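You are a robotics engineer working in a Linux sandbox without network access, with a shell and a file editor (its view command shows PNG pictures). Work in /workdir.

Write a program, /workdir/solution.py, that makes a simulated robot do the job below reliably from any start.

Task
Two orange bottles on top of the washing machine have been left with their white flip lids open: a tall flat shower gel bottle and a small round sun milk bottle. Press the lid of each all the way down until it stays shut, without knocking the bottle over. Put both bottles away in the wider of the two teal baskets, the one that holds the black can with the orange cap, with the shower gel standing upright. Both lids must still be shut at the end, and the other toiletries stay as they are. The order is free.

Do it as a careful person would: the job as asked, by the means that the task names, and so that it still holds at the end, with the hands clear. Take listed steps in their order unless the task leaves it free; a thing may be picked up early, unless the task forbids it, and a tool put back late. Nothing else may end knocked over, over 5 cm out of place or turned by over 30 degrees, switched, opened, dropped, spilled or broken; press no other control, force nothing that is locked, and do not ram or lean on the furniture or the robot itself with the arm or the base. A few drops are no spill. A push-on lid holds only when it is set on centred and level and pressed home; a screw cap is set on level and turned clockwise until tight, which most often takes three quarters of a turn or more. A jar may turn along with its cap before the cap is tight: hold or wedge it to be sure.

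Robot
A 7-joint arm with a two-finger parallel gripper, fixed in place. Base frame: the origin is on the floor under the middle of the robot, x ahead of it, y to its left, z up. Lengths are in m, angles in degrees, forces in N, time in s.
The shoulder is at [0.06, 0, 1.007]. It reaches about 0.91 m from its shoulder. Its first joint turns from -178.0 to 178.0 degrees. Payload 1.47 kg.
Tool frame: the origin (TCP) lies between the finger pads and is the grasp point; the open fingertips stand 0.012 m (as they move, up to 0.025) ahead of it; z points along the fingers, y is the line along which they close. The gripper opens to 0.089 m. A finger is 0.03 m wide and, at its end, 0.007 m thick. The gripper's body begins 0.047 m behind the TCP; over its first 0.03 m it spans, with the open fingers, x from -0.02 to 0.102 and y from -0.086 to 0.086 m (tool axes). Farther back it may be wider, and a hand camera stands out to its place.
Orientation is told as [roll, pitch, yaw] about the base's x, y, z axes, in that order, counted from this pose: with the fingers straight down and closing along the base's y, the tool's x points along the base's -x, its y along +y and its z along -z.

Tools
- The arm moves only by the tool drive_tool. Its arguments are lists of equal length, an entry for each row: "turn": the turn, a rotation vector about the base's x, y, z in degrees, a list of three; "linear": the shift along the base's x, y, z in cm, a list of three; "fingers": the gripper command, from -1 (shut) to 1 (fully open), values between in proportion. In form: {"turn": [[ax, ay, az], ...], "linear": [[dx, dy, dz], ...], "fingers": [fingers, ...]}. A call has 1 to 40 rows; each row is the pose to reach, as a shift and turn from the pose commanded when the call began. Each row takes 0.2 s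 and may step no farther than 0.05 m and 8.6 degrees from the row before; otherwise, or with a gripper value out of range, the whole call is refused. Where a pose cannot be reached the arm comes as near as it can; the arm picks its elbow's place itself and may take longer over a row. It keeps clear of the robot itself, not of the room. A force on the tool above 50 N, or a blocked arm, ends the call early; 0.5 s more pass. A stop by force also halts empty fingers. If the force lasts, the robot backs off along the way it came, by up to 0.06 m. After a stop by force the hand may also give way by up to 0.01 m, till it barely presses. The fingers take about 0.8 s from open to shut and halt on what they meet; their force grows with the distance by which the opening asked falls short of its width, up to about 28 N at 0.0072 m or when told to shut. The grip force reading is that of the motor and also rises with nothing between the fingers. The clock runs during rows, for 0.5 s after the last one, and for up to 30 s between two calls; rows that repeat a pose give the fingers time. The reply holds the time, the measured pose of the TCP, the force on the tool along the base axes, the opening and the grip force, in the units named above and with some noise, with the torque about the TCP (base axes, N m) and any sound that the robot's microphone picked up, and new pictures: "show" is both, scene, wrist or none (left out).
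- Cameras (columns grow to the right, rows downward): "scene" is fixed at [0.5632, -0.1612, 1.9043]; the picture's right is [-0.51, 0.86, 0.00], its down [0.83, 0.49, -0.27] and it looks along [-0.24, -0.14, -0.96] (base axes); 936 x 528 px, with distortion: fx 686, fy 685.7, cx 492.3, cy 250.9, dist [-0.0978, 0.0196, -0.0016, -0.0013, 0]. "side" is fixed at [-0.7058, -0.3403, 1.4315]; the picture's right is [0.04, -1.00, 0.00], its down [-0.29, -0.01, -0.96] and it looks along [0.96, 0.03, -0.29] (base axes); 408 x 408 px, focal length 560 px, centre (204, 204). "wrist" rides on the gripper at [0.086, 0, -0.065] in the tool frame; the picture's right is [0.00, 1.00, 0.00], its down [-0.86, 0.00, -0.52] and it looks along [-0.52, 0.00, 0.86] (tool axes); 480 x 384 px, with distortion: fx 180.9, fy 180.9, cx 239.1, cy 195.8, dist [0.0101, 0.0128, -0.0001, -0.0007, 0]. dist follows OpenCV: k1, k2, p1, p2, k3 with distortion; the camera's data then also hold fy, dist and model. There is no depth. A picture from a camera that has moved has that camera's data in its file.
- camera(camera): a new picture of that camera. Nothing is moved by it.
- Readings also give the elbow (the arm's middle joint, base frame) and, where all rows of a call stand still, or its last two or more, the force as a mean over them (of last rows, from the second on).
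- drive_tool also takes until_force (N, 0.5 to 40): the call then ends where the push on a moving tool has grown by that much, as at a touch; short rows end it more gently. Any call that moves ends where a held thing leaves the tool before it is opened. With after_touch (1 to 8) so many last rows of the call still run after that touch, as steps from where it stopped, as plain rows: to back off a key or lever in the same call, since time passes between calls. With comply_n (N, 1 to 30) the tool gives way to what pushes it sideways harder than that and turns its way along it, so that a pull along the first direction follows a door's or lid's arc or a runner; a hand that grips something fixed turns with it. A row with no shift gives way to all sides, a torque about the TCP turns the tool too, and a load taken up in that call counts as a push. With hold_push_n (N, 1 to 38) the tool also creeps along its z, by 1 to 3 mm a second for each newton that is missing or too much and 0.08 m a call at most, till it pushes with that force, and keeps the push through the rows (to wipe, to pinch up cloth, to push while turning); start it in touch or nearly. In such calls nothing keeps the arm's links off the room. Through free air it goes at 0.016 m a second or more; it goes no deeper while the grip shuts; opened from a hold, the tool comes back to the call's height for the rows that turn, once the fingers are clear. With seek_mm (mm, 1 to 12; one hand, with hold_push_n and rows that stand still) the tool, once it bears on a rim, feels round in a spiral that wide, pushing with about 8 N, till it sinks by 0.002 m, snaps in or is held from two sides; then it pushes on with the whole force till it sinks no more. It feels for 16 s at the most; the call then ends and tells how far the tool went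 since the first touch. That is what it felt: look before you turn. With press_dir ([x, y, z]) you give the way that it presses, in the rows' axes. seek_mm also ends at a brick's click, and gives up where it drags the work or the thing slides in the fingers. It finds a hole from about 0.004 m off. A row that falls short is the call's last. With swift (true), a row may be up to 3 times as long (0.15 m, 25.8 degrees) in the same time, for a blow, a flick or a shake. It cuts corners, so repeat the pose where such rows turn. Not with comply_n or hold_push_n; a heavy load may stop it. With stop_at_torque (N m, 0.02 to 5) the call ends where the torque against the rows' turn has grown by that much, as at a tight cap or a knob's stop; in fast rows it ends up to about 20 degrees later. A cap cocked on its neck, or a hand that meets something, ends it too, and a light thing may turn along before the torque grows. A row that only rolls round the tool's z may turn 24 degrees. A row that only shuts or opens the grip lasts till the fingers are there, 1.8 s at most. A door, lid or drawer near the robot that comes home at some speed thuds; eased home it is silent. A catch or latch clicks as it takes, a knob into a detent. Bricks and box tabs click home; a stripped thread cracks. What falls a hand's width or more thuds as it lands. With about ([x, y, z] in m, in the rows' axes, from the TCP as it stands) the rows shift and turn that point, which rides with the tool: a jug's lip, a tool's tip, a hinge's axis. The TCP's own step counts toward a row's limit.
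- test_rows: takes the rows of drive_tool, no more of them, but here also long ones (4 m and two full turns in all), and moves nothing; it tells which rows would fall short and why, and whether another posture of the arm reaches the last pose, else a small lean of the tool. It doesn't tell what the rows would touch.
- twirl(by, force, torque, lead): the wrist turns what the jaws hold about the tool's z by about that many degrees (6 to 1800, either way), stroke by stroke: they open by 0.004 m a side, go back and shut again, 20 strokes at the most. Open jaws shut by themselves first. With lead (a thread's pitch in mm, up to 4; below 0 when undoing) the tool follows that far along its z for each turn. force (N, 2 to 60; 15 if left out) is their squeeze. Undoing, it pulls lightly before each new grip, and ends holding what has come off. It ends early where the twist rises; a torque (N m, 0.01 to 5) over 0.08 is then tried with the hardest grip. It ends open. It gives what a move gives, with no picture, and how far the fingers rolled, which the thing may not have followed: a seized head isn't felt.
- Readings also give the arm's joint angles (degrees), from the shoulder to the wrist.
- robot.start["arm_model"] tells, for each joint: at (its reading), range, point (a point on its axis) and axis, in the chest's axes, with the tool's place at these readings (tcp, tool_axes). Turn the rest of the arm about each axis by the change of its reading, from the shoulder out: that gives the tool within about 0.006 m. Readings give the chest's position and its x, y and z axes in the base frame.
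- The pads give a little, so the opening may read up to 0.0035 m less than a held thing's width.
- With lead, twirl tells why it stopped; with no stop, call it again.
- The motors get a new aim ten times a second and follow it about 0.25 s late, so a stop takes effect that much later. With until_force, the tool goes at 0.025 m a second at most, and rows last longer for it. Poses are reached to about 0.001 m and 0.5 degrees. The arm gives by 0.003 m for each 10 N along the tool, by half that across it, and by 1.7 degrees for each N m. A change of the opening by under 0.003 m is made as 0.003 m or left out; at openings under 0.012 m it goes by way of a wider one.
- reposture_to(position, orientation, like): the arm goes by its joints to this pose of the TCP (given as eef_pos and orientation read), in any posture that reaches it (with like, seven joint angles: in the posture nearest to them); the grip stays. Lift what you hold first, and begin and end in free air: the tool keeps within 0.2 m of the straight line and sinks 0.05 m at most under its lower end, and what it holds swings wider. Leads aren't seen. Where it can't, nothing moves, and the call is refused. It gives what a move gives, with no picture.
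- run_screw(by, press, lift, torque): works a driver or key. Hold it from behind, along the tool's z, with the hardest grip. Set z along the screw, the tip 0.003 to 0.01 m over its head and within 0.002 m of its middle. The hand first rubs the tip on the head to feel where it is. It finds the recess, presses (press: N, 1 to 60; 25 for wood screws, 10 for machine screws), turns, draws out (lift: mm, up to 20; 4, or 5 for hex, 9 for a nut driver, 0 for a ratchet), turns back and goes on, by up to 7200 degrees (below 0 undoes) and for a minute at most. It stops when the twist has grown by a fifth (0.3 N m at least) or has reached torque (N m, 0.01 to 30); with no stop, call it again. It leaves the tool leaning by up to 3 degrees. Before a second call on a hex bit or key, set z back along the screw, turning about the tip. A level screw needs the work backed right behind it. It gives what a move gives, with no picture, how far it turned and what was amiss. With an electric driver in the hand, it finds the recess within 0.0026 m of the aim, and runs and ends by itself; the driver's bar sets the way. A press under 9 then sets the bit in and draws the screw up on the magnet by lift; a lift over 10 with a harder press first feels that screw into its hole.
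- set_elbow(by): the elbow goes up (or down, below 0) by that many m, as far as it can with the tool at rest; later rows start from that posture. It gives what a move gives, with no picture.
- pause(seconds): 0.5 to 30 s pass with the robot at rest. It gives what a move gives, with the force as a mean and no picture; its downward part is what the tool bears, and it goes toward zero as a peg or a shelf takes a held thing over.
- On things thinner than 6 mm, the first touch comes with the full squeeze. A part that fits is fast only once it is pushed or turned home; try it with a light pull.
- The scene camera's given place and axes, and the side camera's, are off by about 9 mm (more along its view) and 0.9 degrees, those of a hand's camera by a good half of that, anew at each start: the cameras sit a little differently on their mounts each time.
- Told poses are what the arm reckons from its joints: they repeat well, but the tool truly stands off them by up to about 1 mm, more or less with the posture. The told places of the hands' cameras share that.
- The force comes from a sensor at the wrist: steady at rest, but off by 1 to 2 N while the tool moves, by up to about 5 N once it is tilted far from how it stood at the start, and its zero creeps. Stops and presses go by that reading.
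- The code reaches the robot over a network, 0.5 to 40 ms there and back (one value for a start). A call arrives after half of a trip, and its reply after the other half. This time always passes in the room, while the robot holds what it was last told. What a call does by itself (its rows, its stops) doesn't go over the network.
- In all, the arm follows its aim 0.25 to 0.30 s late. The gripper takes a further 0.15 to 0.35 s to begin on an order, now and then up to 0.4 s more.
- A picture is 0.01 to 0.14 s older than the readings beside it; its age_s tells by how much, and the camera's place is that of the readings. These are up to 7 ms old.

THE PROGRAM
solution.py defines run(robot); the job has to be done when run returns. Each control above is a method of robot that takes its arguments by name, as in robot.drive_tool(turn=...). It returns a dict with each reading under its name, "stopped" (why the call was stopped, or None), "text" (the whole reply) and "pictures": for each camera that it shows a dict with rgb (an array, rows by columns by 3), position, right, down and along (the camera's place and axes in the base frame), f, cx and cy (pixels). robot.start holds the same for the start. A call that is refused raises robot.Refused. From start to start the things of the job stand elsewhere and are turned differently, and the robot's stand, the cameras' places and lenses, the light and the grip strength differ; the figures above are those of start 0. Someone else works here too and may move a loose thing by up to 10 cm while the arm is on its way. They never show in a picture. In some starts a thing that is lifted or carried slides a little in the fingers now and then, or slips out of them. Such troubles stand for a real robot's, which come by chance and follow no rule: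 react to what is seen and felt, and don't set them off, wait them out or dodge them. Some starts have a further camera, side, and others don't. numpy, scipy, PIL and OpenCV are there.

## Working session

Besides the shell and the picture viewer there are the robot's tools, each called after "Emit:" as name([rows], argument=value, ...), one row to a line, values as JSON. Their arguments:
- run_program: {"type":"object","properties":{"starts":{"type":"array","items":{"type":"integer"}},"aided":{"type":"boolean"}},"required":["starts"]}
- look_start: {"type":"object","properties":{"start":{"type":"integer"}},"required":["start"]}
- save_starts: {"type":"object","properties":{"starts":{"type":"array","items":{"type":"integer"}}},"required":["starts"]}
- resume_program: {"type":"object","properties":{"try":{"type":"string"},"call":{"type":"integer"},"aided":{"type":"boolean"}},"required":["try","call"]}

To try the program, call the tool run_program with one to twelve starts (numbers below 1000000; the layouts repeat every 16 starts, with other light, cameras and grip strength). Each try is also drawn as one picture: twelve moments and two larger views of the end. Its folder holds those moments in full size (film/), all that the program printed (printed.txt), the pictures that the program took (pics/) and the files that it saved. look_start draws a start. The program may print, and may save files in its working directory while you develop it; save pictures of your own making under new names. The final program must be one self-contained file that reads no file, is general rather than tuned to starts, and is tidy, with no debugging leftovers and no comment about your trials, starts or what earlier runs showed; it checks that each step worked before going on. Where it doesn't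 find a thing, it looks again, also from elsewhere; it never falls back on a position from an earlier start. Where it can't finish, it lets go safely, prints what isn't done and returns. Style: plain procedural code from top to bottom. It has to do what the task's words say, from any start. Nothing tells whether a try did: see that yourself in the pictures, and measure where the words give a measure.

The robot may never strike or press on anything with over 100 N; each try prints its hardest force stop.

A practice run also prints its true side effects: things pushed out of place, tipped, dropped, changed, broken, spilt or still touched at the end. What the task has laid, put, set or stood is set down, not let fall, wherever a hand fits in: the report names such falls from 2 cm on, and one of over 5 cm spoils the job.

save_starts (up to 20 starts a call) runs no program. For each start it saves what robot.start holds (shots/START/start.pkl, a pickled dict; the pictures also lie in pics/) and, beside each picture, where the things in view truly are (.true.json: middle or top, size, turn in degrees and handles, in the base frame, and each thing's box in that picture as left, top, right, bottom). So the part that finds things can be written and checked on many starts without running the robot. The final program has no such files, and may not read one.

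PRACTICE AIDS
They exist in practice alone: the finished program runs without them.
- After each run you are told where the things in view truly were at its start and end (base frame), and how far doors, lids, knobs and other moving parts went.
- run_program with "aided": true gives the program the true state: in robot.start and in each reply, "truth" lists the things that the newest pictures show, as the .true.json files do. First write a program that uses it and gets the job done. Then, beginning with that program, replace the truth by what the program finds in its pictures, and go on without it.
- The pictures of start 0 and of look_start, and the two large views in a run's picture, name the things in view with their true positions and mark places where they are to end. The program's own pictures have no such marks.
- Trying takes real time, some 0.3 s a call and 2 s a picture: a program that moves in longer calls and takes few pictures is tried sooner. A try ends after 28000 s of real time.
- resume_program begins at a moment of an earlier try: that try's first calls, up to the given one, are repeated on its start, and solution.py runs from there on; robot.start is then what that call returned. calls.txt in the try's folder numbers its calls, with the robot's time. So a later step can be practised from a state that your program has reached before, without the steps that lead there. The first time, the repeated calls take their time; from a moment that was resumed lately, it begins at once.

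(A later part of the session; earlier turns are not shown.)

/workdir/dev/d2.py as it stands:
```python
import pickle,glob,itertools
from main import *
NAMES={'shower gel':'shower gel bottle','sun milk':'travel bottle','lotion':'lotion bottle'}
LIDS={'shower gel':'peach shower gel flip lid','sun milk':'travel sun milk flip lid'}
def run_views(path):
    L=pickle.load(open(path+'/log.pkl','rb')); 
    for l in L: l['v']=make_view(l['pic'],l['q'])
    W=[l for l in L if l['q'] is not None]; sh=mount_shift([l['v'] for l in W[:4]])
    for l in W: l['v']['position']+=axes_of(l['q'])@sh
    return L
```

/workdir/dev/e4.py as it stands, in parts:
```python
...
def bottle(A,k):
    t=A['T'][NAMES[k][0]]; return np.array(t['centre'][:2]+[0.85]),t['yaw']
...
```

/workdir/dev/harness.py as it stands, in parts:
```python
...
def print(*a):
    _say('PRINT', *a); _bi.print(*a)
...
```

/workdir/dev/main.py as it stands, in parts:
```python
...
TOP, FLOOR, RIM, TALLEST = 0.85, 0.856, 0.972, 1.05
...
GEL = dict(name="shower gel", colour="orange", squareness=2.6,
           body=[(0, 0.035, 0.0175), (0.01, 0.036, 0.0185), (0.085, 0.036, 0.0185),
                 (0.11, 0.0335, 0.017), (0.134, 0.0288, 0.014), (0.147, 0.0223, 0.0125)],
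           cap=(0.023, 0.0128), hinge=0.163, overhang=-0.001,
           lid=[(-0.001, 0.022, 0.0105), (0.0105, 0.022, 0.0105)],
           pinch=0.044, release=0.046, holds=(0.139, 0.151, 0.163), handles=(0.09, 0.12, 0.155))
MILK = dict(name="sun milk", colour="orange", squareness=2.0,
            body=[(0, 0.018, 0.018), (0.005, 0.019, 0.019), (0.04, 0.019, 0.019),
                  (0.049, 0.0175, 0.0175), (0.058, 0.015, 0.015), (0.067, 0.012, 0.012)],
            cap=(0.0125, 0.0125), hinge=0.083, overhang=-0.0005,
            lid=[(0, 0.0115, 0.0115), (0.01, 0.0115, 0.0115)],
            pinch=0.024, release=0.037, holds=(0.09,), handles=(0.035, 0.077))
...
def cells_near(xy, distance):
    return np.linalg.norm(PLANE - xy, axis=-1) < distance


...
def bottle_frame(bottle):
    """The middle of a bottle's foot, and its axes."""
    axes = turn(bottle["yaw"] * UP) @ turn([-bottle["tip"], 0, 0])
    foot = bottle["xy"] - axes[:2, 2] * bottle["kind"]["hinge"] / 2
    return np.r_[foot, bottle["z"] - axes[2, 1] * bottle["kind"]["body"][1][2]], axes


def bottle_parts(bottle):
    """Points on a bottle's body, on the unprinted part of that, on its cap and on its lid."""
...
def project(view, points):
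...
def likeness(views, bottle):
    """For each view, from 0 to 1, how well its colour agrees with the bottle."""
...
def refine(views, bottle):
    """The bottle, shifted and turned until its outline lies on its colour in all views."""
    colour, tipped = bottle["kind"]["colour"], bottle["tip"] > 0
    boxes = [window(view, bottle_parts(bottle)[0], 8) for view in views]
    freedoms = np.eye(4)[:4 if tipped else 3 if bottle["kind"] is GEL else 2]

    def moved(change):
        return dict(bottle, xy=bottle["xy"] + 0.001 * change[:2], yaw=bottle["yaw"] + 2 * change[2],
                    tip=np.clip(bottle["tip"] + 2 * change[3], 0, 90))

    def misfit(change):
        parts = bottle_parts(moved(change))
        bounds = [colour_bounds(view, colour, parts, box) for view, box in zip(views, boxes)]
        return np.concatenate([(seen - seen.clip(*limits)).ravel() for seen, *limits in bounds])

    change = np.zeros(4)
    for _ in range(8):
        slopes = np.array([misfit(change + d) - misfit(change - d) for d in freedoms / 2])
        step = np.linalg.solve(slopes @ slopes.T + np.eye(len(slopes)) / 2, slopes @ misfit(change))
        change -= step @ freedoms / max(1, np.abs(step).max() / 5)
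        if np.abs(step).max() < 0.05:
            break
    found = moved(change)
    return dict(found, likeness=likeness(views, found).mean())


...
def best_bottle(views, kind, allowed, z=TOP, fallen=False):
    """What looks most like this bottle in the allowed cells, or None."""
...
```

```bash
cd /workdir/runs; cut -c1-230 011_start15/out.txt | head -190
```

```text
  14.6  < mount_shift [-0.001, 0.005, 0.007] cpu 0.4
  14.6  survey <basket [ 0.5209 -0.168 ] yaw 4 score 0.79>
  14.6  > find_bottle
  33.6     call reposture_to  [] [0.3257, -0.431, 1.1392] [0.0, -0.4, 0.4] 0.0888 [-56.4, 8.0, -2.1, 78.9, 0.2, 93.2, 119.9]
  34.7   < recognise <shower gel [ 0.3319 -0.4486] yaw 59 lid 0 tip 0 z 0.85 like 0.87 ERR [ 0.9 -0.6] yaw -180 tilt 0> cpu 1.3
  34.7   < with_lid <sun milk [ 0.3528 -0.5332] yaw 195 lid 100 tip 0 z 0.85 like 0.76 ERR [0.8 0.8] yaw -3 tilt 0> cpu 0.3
  52.1   < with_lid <shower gel [ 0.333  -0.4492] yaw 239 lid 100 tip 0 z 0.85 like 0.85 ERR [ 2.  -1.2] yaw 0 tilt 0> cpu 0.0
  52.1  < find_bottle <shower gel [ 0.3318 -0.4488] yaw 239 lid 100 tip 0 z 0.85 like 0.91 ERR [ 0.8 -0.8] yaw 0 tilt 0> cpu 5.2
  52.1  > shut_lid
  52.1   < plan_swing (-15 180) cpu 0.3
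  57.5     close <shower gel [ 0.332  -0.4489] yaw 239 lid 100 tip 0 z 0.85 like 0.92 ERR [ 1.  -0.9] yaw 0 tilt 0> off [ 0.3 -0.1]
  63.5   < grip 0.0444 cpu 0.0
  67.5   TRUTH lid peach shower gel flip lid 52.4
  67.5     call drive_tool  [] [0.3342, -0.4504, 1.0439] [1.7, 0.1, 7.7] 0.0444 
  70.0   < grip 0.0644 cpu 0.0
  71.0   ! shut_lid RuntimeError('the arm fell short of its aim')
  71.0  PRINT Trouble with the shower gel: the arm fell short of its aim.
  71.0  > let_go
  72.3   < grip 0.0784 cpu 0.0
  73.5  < let_go None cpu 0.0
  73.5  > find_bottle
  87.9   < recognise <shower gel [ 0.3316 -0.4487] yaw 60 lid 0 tip 0 z 0.85 like 0.91 ERR [ 0.6 -0.7] yaw -179 tilt 0> cpu 0.9
  87.9   < with_lid <sun milk [ 0.3526 -0.5334] yaw 198 lid 100 tip 0 z 0.85 like 0.84 ERR [0.6 0.6] yaw 0 tilt 0> cpu 0.3
 105.0   < with_lid <shower gel [ 0.3311 -0.4486] yaw 240 lid 50 tip 0 z 0.85 like 0.89 ERR [ 0.1 -0.6] yaw 1 tilt 0> cpu 0.0
 105.0  < find_bottle <shower gel [ 0.3315 -0.4488] yaw 240 lid 50 tip 0 z 0.85 like 0.92 ERR [ 0.5 -0.8] yaw 1 tilt 0> cpu 3.9
 105.0  > shut_lid
 110.0     close <shower gel [ 0.3317 -0.4484] yaw 239 lid 50 tip 0 z 0.85 like 0.94 ERR [ 0.7 -0.4] yaw 0 tilt 0> off [0.1 0.4]
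 111.9   < grip 0.0000 cpu 0.0
 115.0   TRUTH lid peach shower gel flip lid 8.9
 117.2   < feel_lid 0.0154 cpu 0.0
 123.0   TRUTH lid peach shower gel flip lid -0.0
 123.0     call drive_tool  ['heard: click'] [0.3291, -0.4474, 1.0495] [-1.2, 2.3, 16.8] 0.0 
 124.4   < press_home True cpu 0.0
 126.7   < feel_lid 0.0123 cpu 0.0
 127.6  < shut_lid <shower gel [ 0.3316 -0.4486] yaw 240 lid 0 tip 0 z 0.85 like 0.92 ERR [ 0.6 -0.6] yaw 1 tilt 0> cpu 0.3
 127.6  > put_away
 137.4   survey <basket [ 0.5209 -0.1679] yaw 4 score 0.80>
 137.4   < plan_spot [0.54, -0.132, 0.995, 0.0, 0.0, 224.987] cpu 1.7
 137.4   way [(332, -449, 1009), (313, -391, 1009), (295, -333, 1091), (277, -275, 1091), (325, -244, 1139), (379, -216, 1147), (433, -188, 1157), (486, -160, 1152), (540, -132, 1142)]
 144.8     close <shower gel [ 0.3323 -0.4486] yaw 239 lid 0 tip 0 z 0.85 like 0.94 ERR [ 1.3 -0.6] yaw 0 tilt 0> off [ 0.7 -0.1]
 148.3   < grip 0.0336 cpu 0.0
 154.7   TRUTH moved shower gel bottle [0.332, -0.449, 0.931] -> [0.34, -0.253, 1.027] -44.0 0
 154.7   slide -0.013 0.059 true [-0.017 -0.002  0.054] w 0.0276
 154.7   ! put_away RuntimeError('it slid too far in the fingers')
 154.7  PRINT Trouble with the shower gel: it slid too far in the fingers.
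 154.7  > let_go
 156.3   TRUTH moved shower gel bottle [0.34, -0.253, 1.027] -> [0.339, -0.253, 1.086] -44.0 1
 162.2   TRUTH moved shower gel bottle [0.339, -0.253, 1.086] -> [0.325, -0.463, 0.956] -126.0 1
 163.4   TRUTH moved shower gel bottle [0.325, -0.463, 0.956] -> [0.332, -0.452, 0.961] -126.0 1
 165.6   TRUTH moved shower gel bottle [0.332, -0.452, 0.961] -> [0.332, -0.451, 0.931] -126.0 1
 165.6     call drive_tool stopped in row 2: the force on the tool changed by as much a [] [0.3391, -0.437, 1.0433] [-0.2, -0.3, -1.7] 0.0276 
 165.6   < set_down -0.0047 cpu 0.0
 167.0   < grip 0.0416 cpu 0.0
 168.2  < let_go None cpu 0.0
 168.2  > find_bottle
 181.1   < recognise <shower gel [ 0.333  -0.4502] yaw 54 lid 0 tip 0 z 0.85 like 0.91 ERR [-0.  -0.2] yaw 180 tilt 0> cpu 1.1
 181.1   < with_lid <sun milk [ 0.3527 -0.5334] yaw 198 lid 100 tip 0 z 0.85 like 0.83 ERR [0.7 0.6] yaw 0 tilt 0> cpu 0.3
 181.1   < with_lid <shower gel [ 0.333  -0.4502] yaw 234 lid 0 tip 0 z 0.85 like 0.91 ERR [-0.  -0.2] yaw 0 tilt 0> cpu 0.0
 181.1  < find_bottle <shower gel [ 0.333  -0.4502] yaw 234 lid 0 tip 0 z 0.85 like 0.91 ERR [-0.  -0.2] yaw 0 tilt 0> cpu 3.1
 181.1  > shut_lid
 185.7     close <shower gel [ 0.3316 -0.4496] yaw 230 lid 0 tip 0 z 0.85 like 0.90 ERR [-1.4  0.4] yaw -4 tilt 0> off [-1.4  0.6]
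 188.0   < grip 0.0000 cpu 0.0
 190.3   < feel_lid 0.0120 cpu 0.0
 191.3  < shut_lid <shower gel [ 0.3323 -0.4499] yaw 234 lid 0 tip 0 z 0.85 like 0.91 ERR [-0.7  0.1] yaw 0 tilt 0> cpu 0.3
 191.3  > put_away
 202.3   survey <basket [ 0.521  -0.1683] yaw 4 score 0.80>
 202.3   < plan_spot [0.544, -0.128, 0.995, 0.0, 0.0, 144.946] cpu 1.7
 202.3   way [(332, -450, 1009), (353, -404, 1043), (373, -358, 1213), (394, -312, 1213), (415, -266, 1213), (435, -220, 1197), (456, -174, 1197), (499, -150, 1172), (544, -128, 1147)]
 209.3     close <shower gel [ 0.3315 -0.4495] yaw 230 lid 0 tip 0 z 0.85 like 0.90 ERR [-1.5  0.5] yaw -4 tilt 0> off [-0.8  0.4]
 213.0   < grip 0.0336 cpu 0.0
 216.2   TRUTH moved shower gel bottle [0.332, -0.449, 0.931] -> [0.359, -0.388, 1.1] -141.0 0
 216.2   slide 0.0 0.0 true [-0.    -0.     0.001] w 0.0336
 221.7   TRUTH moved shower gel bottle [0.359, -0.388, 1.1] -> [0.544, -0.128, 1.084] 146.0 0
 221.7   slide 0.0 0.0 true [0.    0.    0.005] w 0.0329
 224.3   TRUTH moved shower gel bottle [0.544, -0.128, 1.084] -> [0.543, -0.129, 0.958] 146.0 0
 225.7   TRUTH moved shower gel bottle [0.543, -0.129, 0.958] -> [0.544, -0.128, 0.941] 146.0 0
 225.7     call drive_tool stopped in row 1: the force on the tool changed by as much a [] [0.5442, -0.1288, 1.0094] [0.1, 0.0, -2.5] 0.0315 
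 226.8   TRUTH moved shower gel bottle [0.544, -0.128, 0.941] -> [0.544, -0.128, 0.937] 146.0 0
 226.8     call drive_tool stopped in row 1: the force on the tool changed by as much a [] [0.5441, -0.1283, 1.0053] [0.3, -0.4, -1.9] 0.0315 
 227.8     call drive_tool stopped in row 1: the force on the tool changed by as much a [] [0.544, -0.1282, 1.0053] [0.0, -0.1, -2.1] 0.0315 
 227.8   < set_down 0.0103 cpu 0.0
 229.2   < grip 0.0460 cpu 0.0
 230.6  < put_away <shower gel [ 0.544 -0.128] yaw 145 lid 0 tip 0 z 0.856 like 0.91 ERR [1. 0.] yaw -1 tilt 0> cpu 4.8
 230.6  > shut_lid
 233.6     close <shower gel [ 0.5439 -0.1283] yaw 143 lid 0 tip 0 z 0.856 like 0.89 ERR [ 0.9 -0.3] yaw -3 tilt 0> off [-0.1 -0.3]
 235.5   < grip 0.0000 cpu 0.0
 237.7   < feel_lid 0.0122 cpu 0.0
 238.7  < shut_lid <shower gel [ 0.5439 -0.1281] yaw 145 lid 0 tip 0 z 0.856 like 0.91 ERR [-0.1 -0.1] yaw -1 tilt 0> cpu 0.4
 238.7  < tidy_bottle True cpu 26.4
 238.7  > find_bottle
 256.2     call reposture_to  [] [0.3529, -0.5332, 1.1411] [0.5, 0.0, -0.6] 0.0888 [-59.5, 30.0, -2.9, 48.3, 1.1, 96.8, 119.5]
 257.4   < recognise <sun milk [ 0.3526 -0.5352] yaw 0 lid 0 tip 0 z 0.85 like 0.77 ERR [ 0.6 -1.2] yaw 162 tilt 0> cpu 1.4
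 287.8     call reposture_to  [] [0.3519, -0.5354, 1.1407] [-0.1, -0.2, 0.1] 0.0888 [-61.2, 30.8, -0.5, 47.0, 0.5, 97.4, -140.3]
 289.4   < with_lid <sun milk [ 0.3526 -0.5348] yaw 198 lid 100 tip 0 z 0.85 like 0.85 ERR [ 0.6 -0.8] yaw 0 tilt 0> cpu 0.7
 289.4  < find_bottle <sun milk [ 0.3525 -0.5348] yaw 198 lid 100 tip 0 z 0.85 like 0.85 ERR [ 0.5 -0.8] yaw 0 tilt 0> cpu 3.9
 289.4  > shut_lid
 289.4   < plan_swing (0 180) cpu 0.2
 298.9     close <sun milk [ 0.3529 -0.535 ] yaw 198 lid 100 tip 0 z 0.85 like 0.86 ERR [ 0.9 -1. ] yaw 0 tilt 0> off [ 0.4 -0.2]
 304.3   < grip 0.0232 cpu 0.0
 308.3     drift [0.3509, -0.5347, 0.9628] [-5.0, 17.5, -61.2, 131.4, -23.4, -11.4, 39.5]
 308.3   TRUTH lid travel sun milk flip lid 49.5
 308.3   TRUTH moved travel bottle [0.352, -0.534, 0.891] -> [0.352, -0.538, 0.891] -163.0 0
 308.3     call drive_tool  [] [0.3509, -0.5347, 0.9628] [-1.3, -0.8, 7.8] 0.0237 
 310.1     drift [0.3508, -0.5347, 0.9628] [-5.0, 17.5, -61.3, 131.5, -23.3, -11.5, 39.5]
 310.1   < grip 0.0444 cpu 0.0
 311.1     drift [0.3425, -0.501, 0.9796] [22.7, 13.8, -87.0, 137.2, -23.0, -7.5, 38.0]
 311.1   ! shut_lid RuntimeError('the arm fell short of its aim')
 311.1  PRINT Trouble with the sun milk: the arm fell short of its aim.
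 311.1  > let_go
 312.7     drift [0.3426, -0.501, 0.9796] [22.7, 13.8, -87.0, 137.2, -23.0, -7.4, 38.0]
 312.7   < grip 0.0584 cpu 0.0
 313.8     drift [0.3317, -0.4685, 1.0081] [63.5, 14.7, -125.7, 142.5, -20.1, -2.6, 34.6]
 313.8  < let_go None cpu 0.0
 313.8  > find_bottle
 315.2     drift [0.3325, -0.4679, 1.0934] [87.1, 18.7, -147.4, 135.4, -6.8, 12.3, 20.7]
 319.8     drift [0.3526, -0.5358, 1.0941] [101.5, -35.9, -146.4, 50.1, -19.0, 98.3, 128.1]
 321.0     drift [0.3524, -0.535, 1.14] [101.2, -33.7, -144.9, 46.9, -19.8, 98.9, 127.9]
 325.1     call reposture_to  [] [0.352, -0.5352, 1.1397] [0.2, 0.0, 0.2] 0.0888 [-60.1, 30.4, -2.4, 47.7, 1.2, 97.0, 119.5]
 336.6   < recognise <sun milk [ 0.3525 -0.5382] yaw 0 lid 0 tip 0 z 0.85 like 0.82 ERR [ 0.5 -0.2] yaw 163 tilt 0> cpu 0.4
 342.7     call reposture_to  [] [0.3528, -0.5394, 1.1403] [0.1, 0.4, 0.5] 0.0888 [-61.8, 30.8, 0.5, 47.2, -0.3, 96.4, -139.5]
 368.9     call reposture_to  [] [0.3525, -0.5382, 1.1408] [0.0, 0.0, 0.3] 0.0888 [-59.7, 30.8, -3.2, 47.1, 1.5, 96.7, 139.5]
 370.4   < with_lid <sun milk [ 0.3521 -0.5378] yaw 201 lid 50 tip 0 z 0.85 like 0.83 ERR [0.1 0.2] yaw 4 tilt 0> cpu 0.6
 370.4  < find_bottle <sun milk [ 0.3523 -0.538 ] yaw 201 lid 50 tip 0 z 0.85 like 0.86 ERR [0.3 0. ] yaw 4 tilt 0> cpu 2.9
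 370.4  > shut_lid
 379.2     close <sun milk [ 0.3526 -0.5376] yaw 201 lid 50 tip 0 z 0.85 like 0.91 ERR [0.6 0.4] yaw 4 tilt 0> off [0.2 0.4]
 380.9   < grip 0.0000 cpu 0.0
 384.1   TRUTH lid travel sun milk flip lid 8.6
 386.2   < feel_lid 0.0151 cpu 0.0
 398.0   TRUTH lid travel sun milk flip lid -0.0
 398.0     call drive_tool  ['heard: click'] [0.3529, -0.5363, 0.9698] [-2.7, 6.7, 34.0] 0.0 
 399.4   < press_home True cpu 0.0
 401.7   < feel_lid 0.0123 cpu 0.0
 402.7  < shut_lid <sun milk [ 0.3524 -0.5378] yaw 201 lid 0 tip 0 z 0.85 like 0.86 ERR [-0.6  1.2] yaw 4 tilt 0> cpu 0.4
 402.7  > put_away
 413.7     call reposture_to  [] [0.5139, -0.0533, 1.1399] [-0.3, 0.0, 0.4] 0.0888 [-9.6, -2.6, 2.9, 91.5, 0.0, 90.9, 13.1]
 416.2   survey <basket [ 0.5211 -0.1682] yaw 4 score 0.80>
 416.2   < plan_spot [0.452, -0.096, 0.946, 0.0, 0.0, 294.956] cpu 0.3
 416.2   way [(352, -538, 960), (367, -483, 1043), (383, -429, 1058), (398, -374, 1110), (410, -319, 1110), (420, -263, 1110), (431, -207, 1117), (441, -152, 1117), (452, -96, 1098)]
 425.1     call reposture_to  [] [0.3517, -0.5378, 1.1409] [-0.2, -0.1, 0.0] 0.0412 [-61.5, 31.4, -0.3, 46.0, 0.4, 97.6, -142.3]
 426.8     close <sun milk [ 0.3527 -0.5393] yaw 201 lid 0 tip 0 z 0.85 like 0.87 ERR [-0.3 -0.3] yaw 4 tilt 0> off [ 0.2 -1.5]
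 430.0   < grip 0.0237 cpu 0.0
 432.8   TRUTH moved travel bottle [0.353, -0.538, 0.891] -> [0.371, -0.361, 0.867] -56.0 96
 432.8     call drive_tool stopped in row 11: the held thing left the tool; the command [] [0.3816, -0.4313, 1.057] [0.1, 0.3, 0.2] 0.0 
 432.8   ! put_away RuntimeError('it slipped out of the fingers')
 432.8  PRINT Trouble with the sun milk: it slipped out of the fingers.
 432.8  > let_go
 434.4   TRUTH moved travel bottle [0.371, -0.361, 0.867] -> [0.373, -0.366, 0.867] -58.0 96
 434.4   < grip 0.0140 cpu 0.0
 435.6  < let_go None cpu 0.0
 435.6  > find_bottle
 447.5   < recognise <sun milk [ 0.374  -0.3669] yaw 301 lid 0 tip 83 z 0.85 like 0.87 ERR [ 1.  -0.9] yaw -1 tilt 96> cpu 2.0
 461.1   < recognise <sun milk [ 0.3743 -0.3655] yaw 302 lid 0 tip 85 z 0.85 like 0.85 ERR [1.3 0.5] yaw 0 tilt 96> cpu 2.5
 461.1  < find_bottle <sun milk [ 0.3743 -0.3655] yaw 302 lid 0 tip 85 z 0.85 like 0.85 ERR [1.3 0.5] yaw 0 tilt 96> cpu 5.6
 461.1  > stand_up
 461.1   ! plan_standing_up RuntimeError('it has fallen over where the hand cannot take it')
 461.1   ! stand_up RuntimeError('it has fallen over where the hand cannot take it')
 461.1  PRINT Trouble with the sun milk: it has fallen over where the hand cannot take it.
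 461.1  > let_go
 465.8   < grip 0.0888 cpu 0.0
 466.9  < let_go None cpu 0.0
 466.9  > find_bottle
 478.5   < recognise <sun milk [ 0.3743 -0.3655] yaw 302 lid 0 tip 85 z 0.85 like 0.85 ERR [1.3 0.5] yaw 0 tilt 96> cpu 2.6
 478.5  < find_bottle <sun milk [ 0.3743 -0.3655] yaw 302 lid 0 tip 85 z 0.85 like 0.85 ERR [1.3 0.5] yaw 0 tilt 96> cpu 3.7
 478.5  > stand_up
 478.5   ! plan_standing_up RuntimeError('it has fallen over where the hand cannot take it')
 478.5   ! stand_up RuntimeError('it has fallen over where the hand cannot take it')
 478.5  PRINT Trouble with the sun milk: it has fallen over where the hand cannot take it.
 478.5  > let_go
 483.3   < grip 0.0888 cpu 0.0
 484.5  < let_go None cpu 0.0
 484.5  > find_bottle
 496.0   < recognise <sun milk [ 0.3743 -0.3655] yaw 302 lid 0 tip 84 z 0.85 like 0.85 ERR [1.3 0.5] yaw 0 tilt 96> cpu 2.5
 496.0  < find_bottle <sun milk [ 0.3743 -0.3655] yaw 302 lid 0 tip 84 z 0.85 like 0.85 ERR [1.3 0.5] yaw 0 tilt 96> cpu 3.6
 496.0  > stand_up
 496.0   ! plan_standing_up RuntimeError('it has fallen over where the hand cannot take it')
 496.0   ! stand_up RuntimeError('it has fallen over where the hand cannot take it')
 496.0  PRINT Trouble with the sun milk: it has fallen over where the hand cannot take it.
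 496.0  > let_go
 500.8   < grip 0.0888 cpu 0.0
 502.0  < let_go None cpu 0.0
 502.0  > find_bottle
 513.5   < recognise <sun milk [ 0.3742 -0.3657] yaw 302 lid 0 tip 85 z 0.85 like 0.85 ERR [1.2 0.3] yaw 0 tilt 96> cpu 2.4
 513.5  < find_bottle <sun milk [ 0.3742 -0.3657] yaw 302 lid 0 tip 85 z 0.85 like 0.85 ERR [1.2 0.3] yaw 0 tilt 96> cpu 3.4
 513.5  > stand_up
 513.5   ! plan_standing_up RuntimeError('it has fallen over where the hand cannot take it')
 513.5   ! stand_up RuntimeError('it has fallen over where the hand cannot take it')
 513.5  PRINT Trouble with the sun milk: it has fallen over where the hand cannot take it.
 513.5  > let_go
 518.1   < grip 0.0888 cpu 0.0
 519.3  < let_go None cpu 0.0
```

View /workdir/runs/011_start15/film.png

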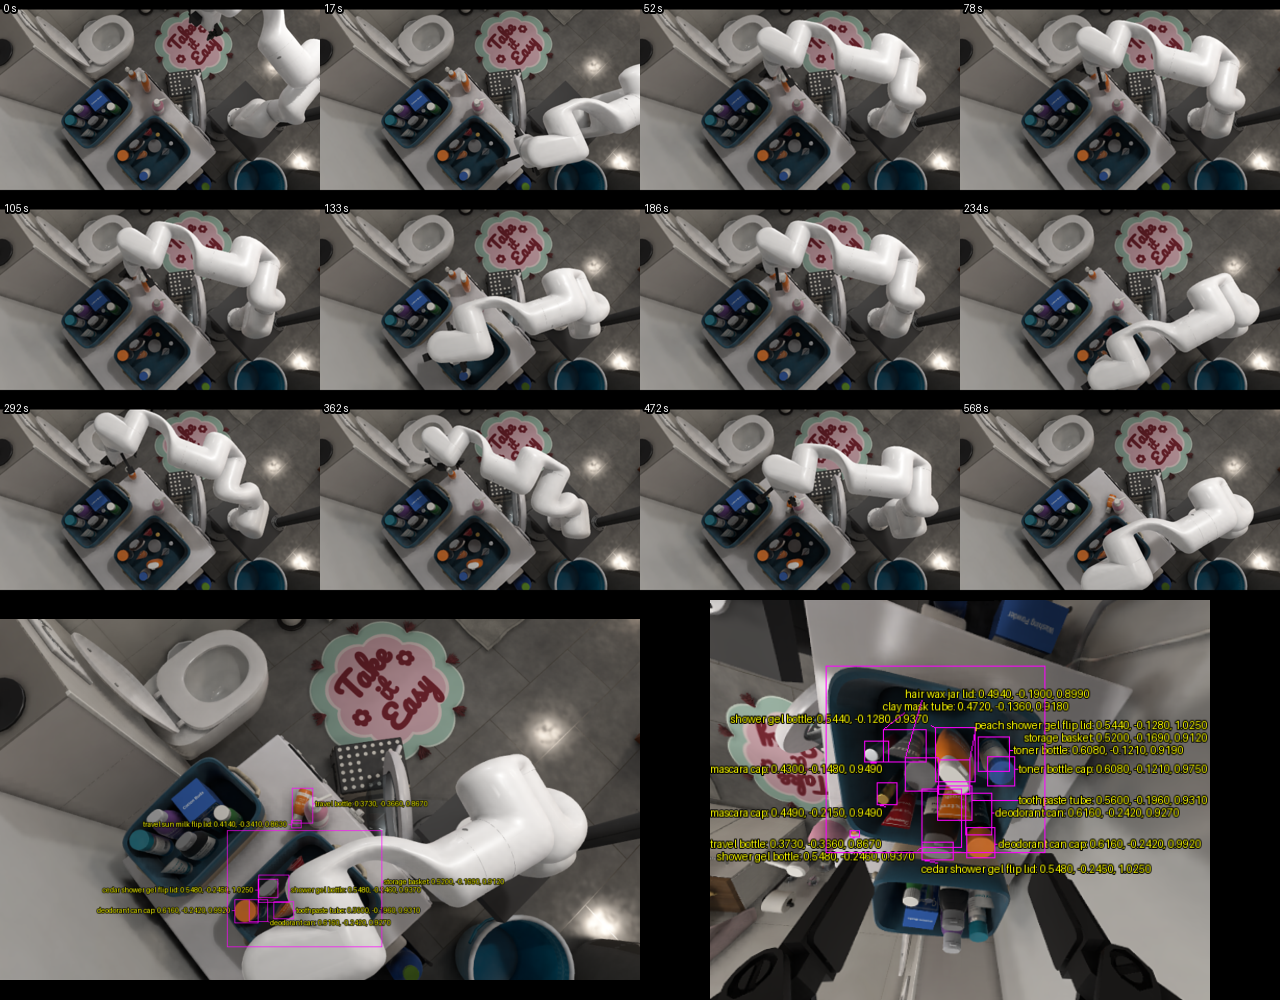

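```bash
cd /workdir/runs; grep -n -E "^ *(3[0-9]|4[0-9]|5[0-5]) " 011_start15/calls.txt | cut -c1-260 | head -5; head -5 011_start15/calls.txt | cut -c1-300; grep -E "slip|left the|TRUTH moved|grip 0.033" 010_start8/out.txt | cut -c1-200
```

```text
30:30 46.0 s drive_tool
31:31 46.0 s camera
32:32 49.1 s drive_tool
33:33 49.1 s camera
34:34 52.1 s drive_tool
1 0.1 s camera
2 7.5 s drive_tool
3 7.6 s camera
4 8.8 s drive_tool
5 8.8 s camera
  47.1    TRUTH moved shower gel bottle [0.359, -0.424, 0.931] -> [0.364, -0.423, 0.932] -76.0 3
  48.1    TRUTH moved shower gel bottle [0.364, -0.423, 0.932] -> [0.36, -0.424, 0.931] -76.0 1
  87.5   < grip 0.0336 cpu 0.0
  89.1   TRUTH moved shower gel bottle [0.359, -0.424, 0.931] -> [0.367, -0.431, 0.931] -80.0 0
  89.1     call drive_tool stopped in row 5: the held thing left the tool; the commande [] [0.356, -0.419, 1.085] [-0.4, -0.2, 0.2] 0.0 
  89.1   ! put_away RuntimeError('it slipped out of the fingers')
  89.1  PRINT Trouble with the shower gel: it slipped out of the fingers.
 191.7   TRUTH moved shower gel bottle [0.368, -0.432, 0.931] -> [0.375, -0.443, 0.931] -87.0 0
 191.7     call drive_tool stopped in row 5: the held thing left the tool; the commande [] [0.3675, -0.4309, 1.1045] [-0.7, 0.0, 0.1] 0.0 
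 191.7   ! put_away RuntimeError('it slipped out of the fingers')
 191.7  PRINT Trouble with the shower gel: it slipped out of the fingers.
 269.0   TRUTH moved shower gel bottle [0.377, -0.444, 0.931] -> [0.577, -0.131, 1.114] 38.0 0
 271.1    TRUTH moved shower gel bottle [0.577, -0.131, 1.113] -> [0.577, -0.132, 0.963] 37.0 0
 273.1    TRUTH moved shower gel bottle [0.577, -0.132, 0.963] -> [0.577, -0.131, 0.937] 37.0 0
 306.6    TRUTH moved travel bottle [0.317, -0.586, 0.891] -> [0.32, -0.591, 0.893] -170.0 6
 308.6    TRUTH moved travel bottle [0.32, -0.591, 0.893] -> [0.321, -0.595, 0.891] -170.0 0
 394.9   TRUTH moved travel bottle [0.321, -0.596, 0.891] -> [0.489, -0.105, 1.062] -156.0 1
 397.0    TRUTH moved travel bottle [0.489, -0.105, 1.062] -> [0.488, -0.105, 0.917] -156.0 1
 398.7    TRUTH moved travel bottle [0.488, -0.105, 0.917] -> [0.488, -0.105, 0.897] -156.0 1
```

```bash
cd /workdir/dev; cp main.py main_v2.py; python - <<'EOF'
s=open('main.py').read()
s=s.replace('''    freedoms = np.eye(4)[:4 if tipped else 3 if bottle["kind"] is GEL else 2]''','''    freedoms = np.eye(5)[:5 if tipped else 3 if bottle["kind"] is GEL else 2]''')
s=s.replace('''                    tip=np.clip(bottle["tip"] + 2 * change[3], 0, 90))''','''                    tip=max(bottle["tip"] + 2 * change[3], 0), z=bottle["z"] + 0.001 * change[4])''')
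s=s.replace("    change = np.zeros(4)\n","    change = np.zeros(5)\n")
open('main.py','w').write(s)
EOF
cat > c31.py <<'EOF'
from d2 import *
L=run_views('../runs/011_start15')
V=[l for l in L if l['t']>435 and l['q'] is not None]
for i in range(0,12,4):
    vs=[l['v'] for l in V[i:i+4]]; t=V[i+3]['truth']['travel bottle']
    b=best_bottle(vs,MILK,cells_near(t['centre'][:2],0.1),TOP,True); f,a=bottle_frame(b)
    print((f+a[:,2]*0.041).round(4),b['yaw'],b['tip'],b['z'],likeness(vs,b).round(2),t['centre'],t['tilt'],t['yaw'])
tiles=[]
for v in vs:
    im=cv2.resize(v['rgb'],None,fx=5,fy=5,interpolation=cv2.INTER_CUBIC)
    for part in bottle_parts(b):
        h=cv2.convexHull((project(v,part)*5+2).astype(np.int32)); cv2.polylines(im,[h],True,(0,255,0),1)
    c=(project(v,np.array(t['centre']))*5).astype(int); tiles.append(im[c[1]-200:c[1]+200,c[0]-200:c[0]+200])
cv2.imwrite('/tmp/o.png',np.hstack(tiles)[...,::-1])
EOF
python c31.py
```

```text
[ 0.3737 -0.3664  0.8709] 300.65113428097055 79.47265353384908 0.8446883467804274 [0.89 0.87 0.86 0.87] [0.373, -0.366, 0.867] 96 -58.0
[ 0.3742 -0.3657  0.8705] 302.8708991541876 81.71706238113269 0.8457526164068722 [0.87 0.86 0.88 0.8 ] [0.373, -0.366, 0.867] 96 -58.0
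[ 0.374  -0.3657  0.8702] 302.8868168060361 82.45765820235444 0.8459602740674861 [0.8  0.88 0.86 0.87] [0.373, -0.366, 0.867] 96 -58.0
```

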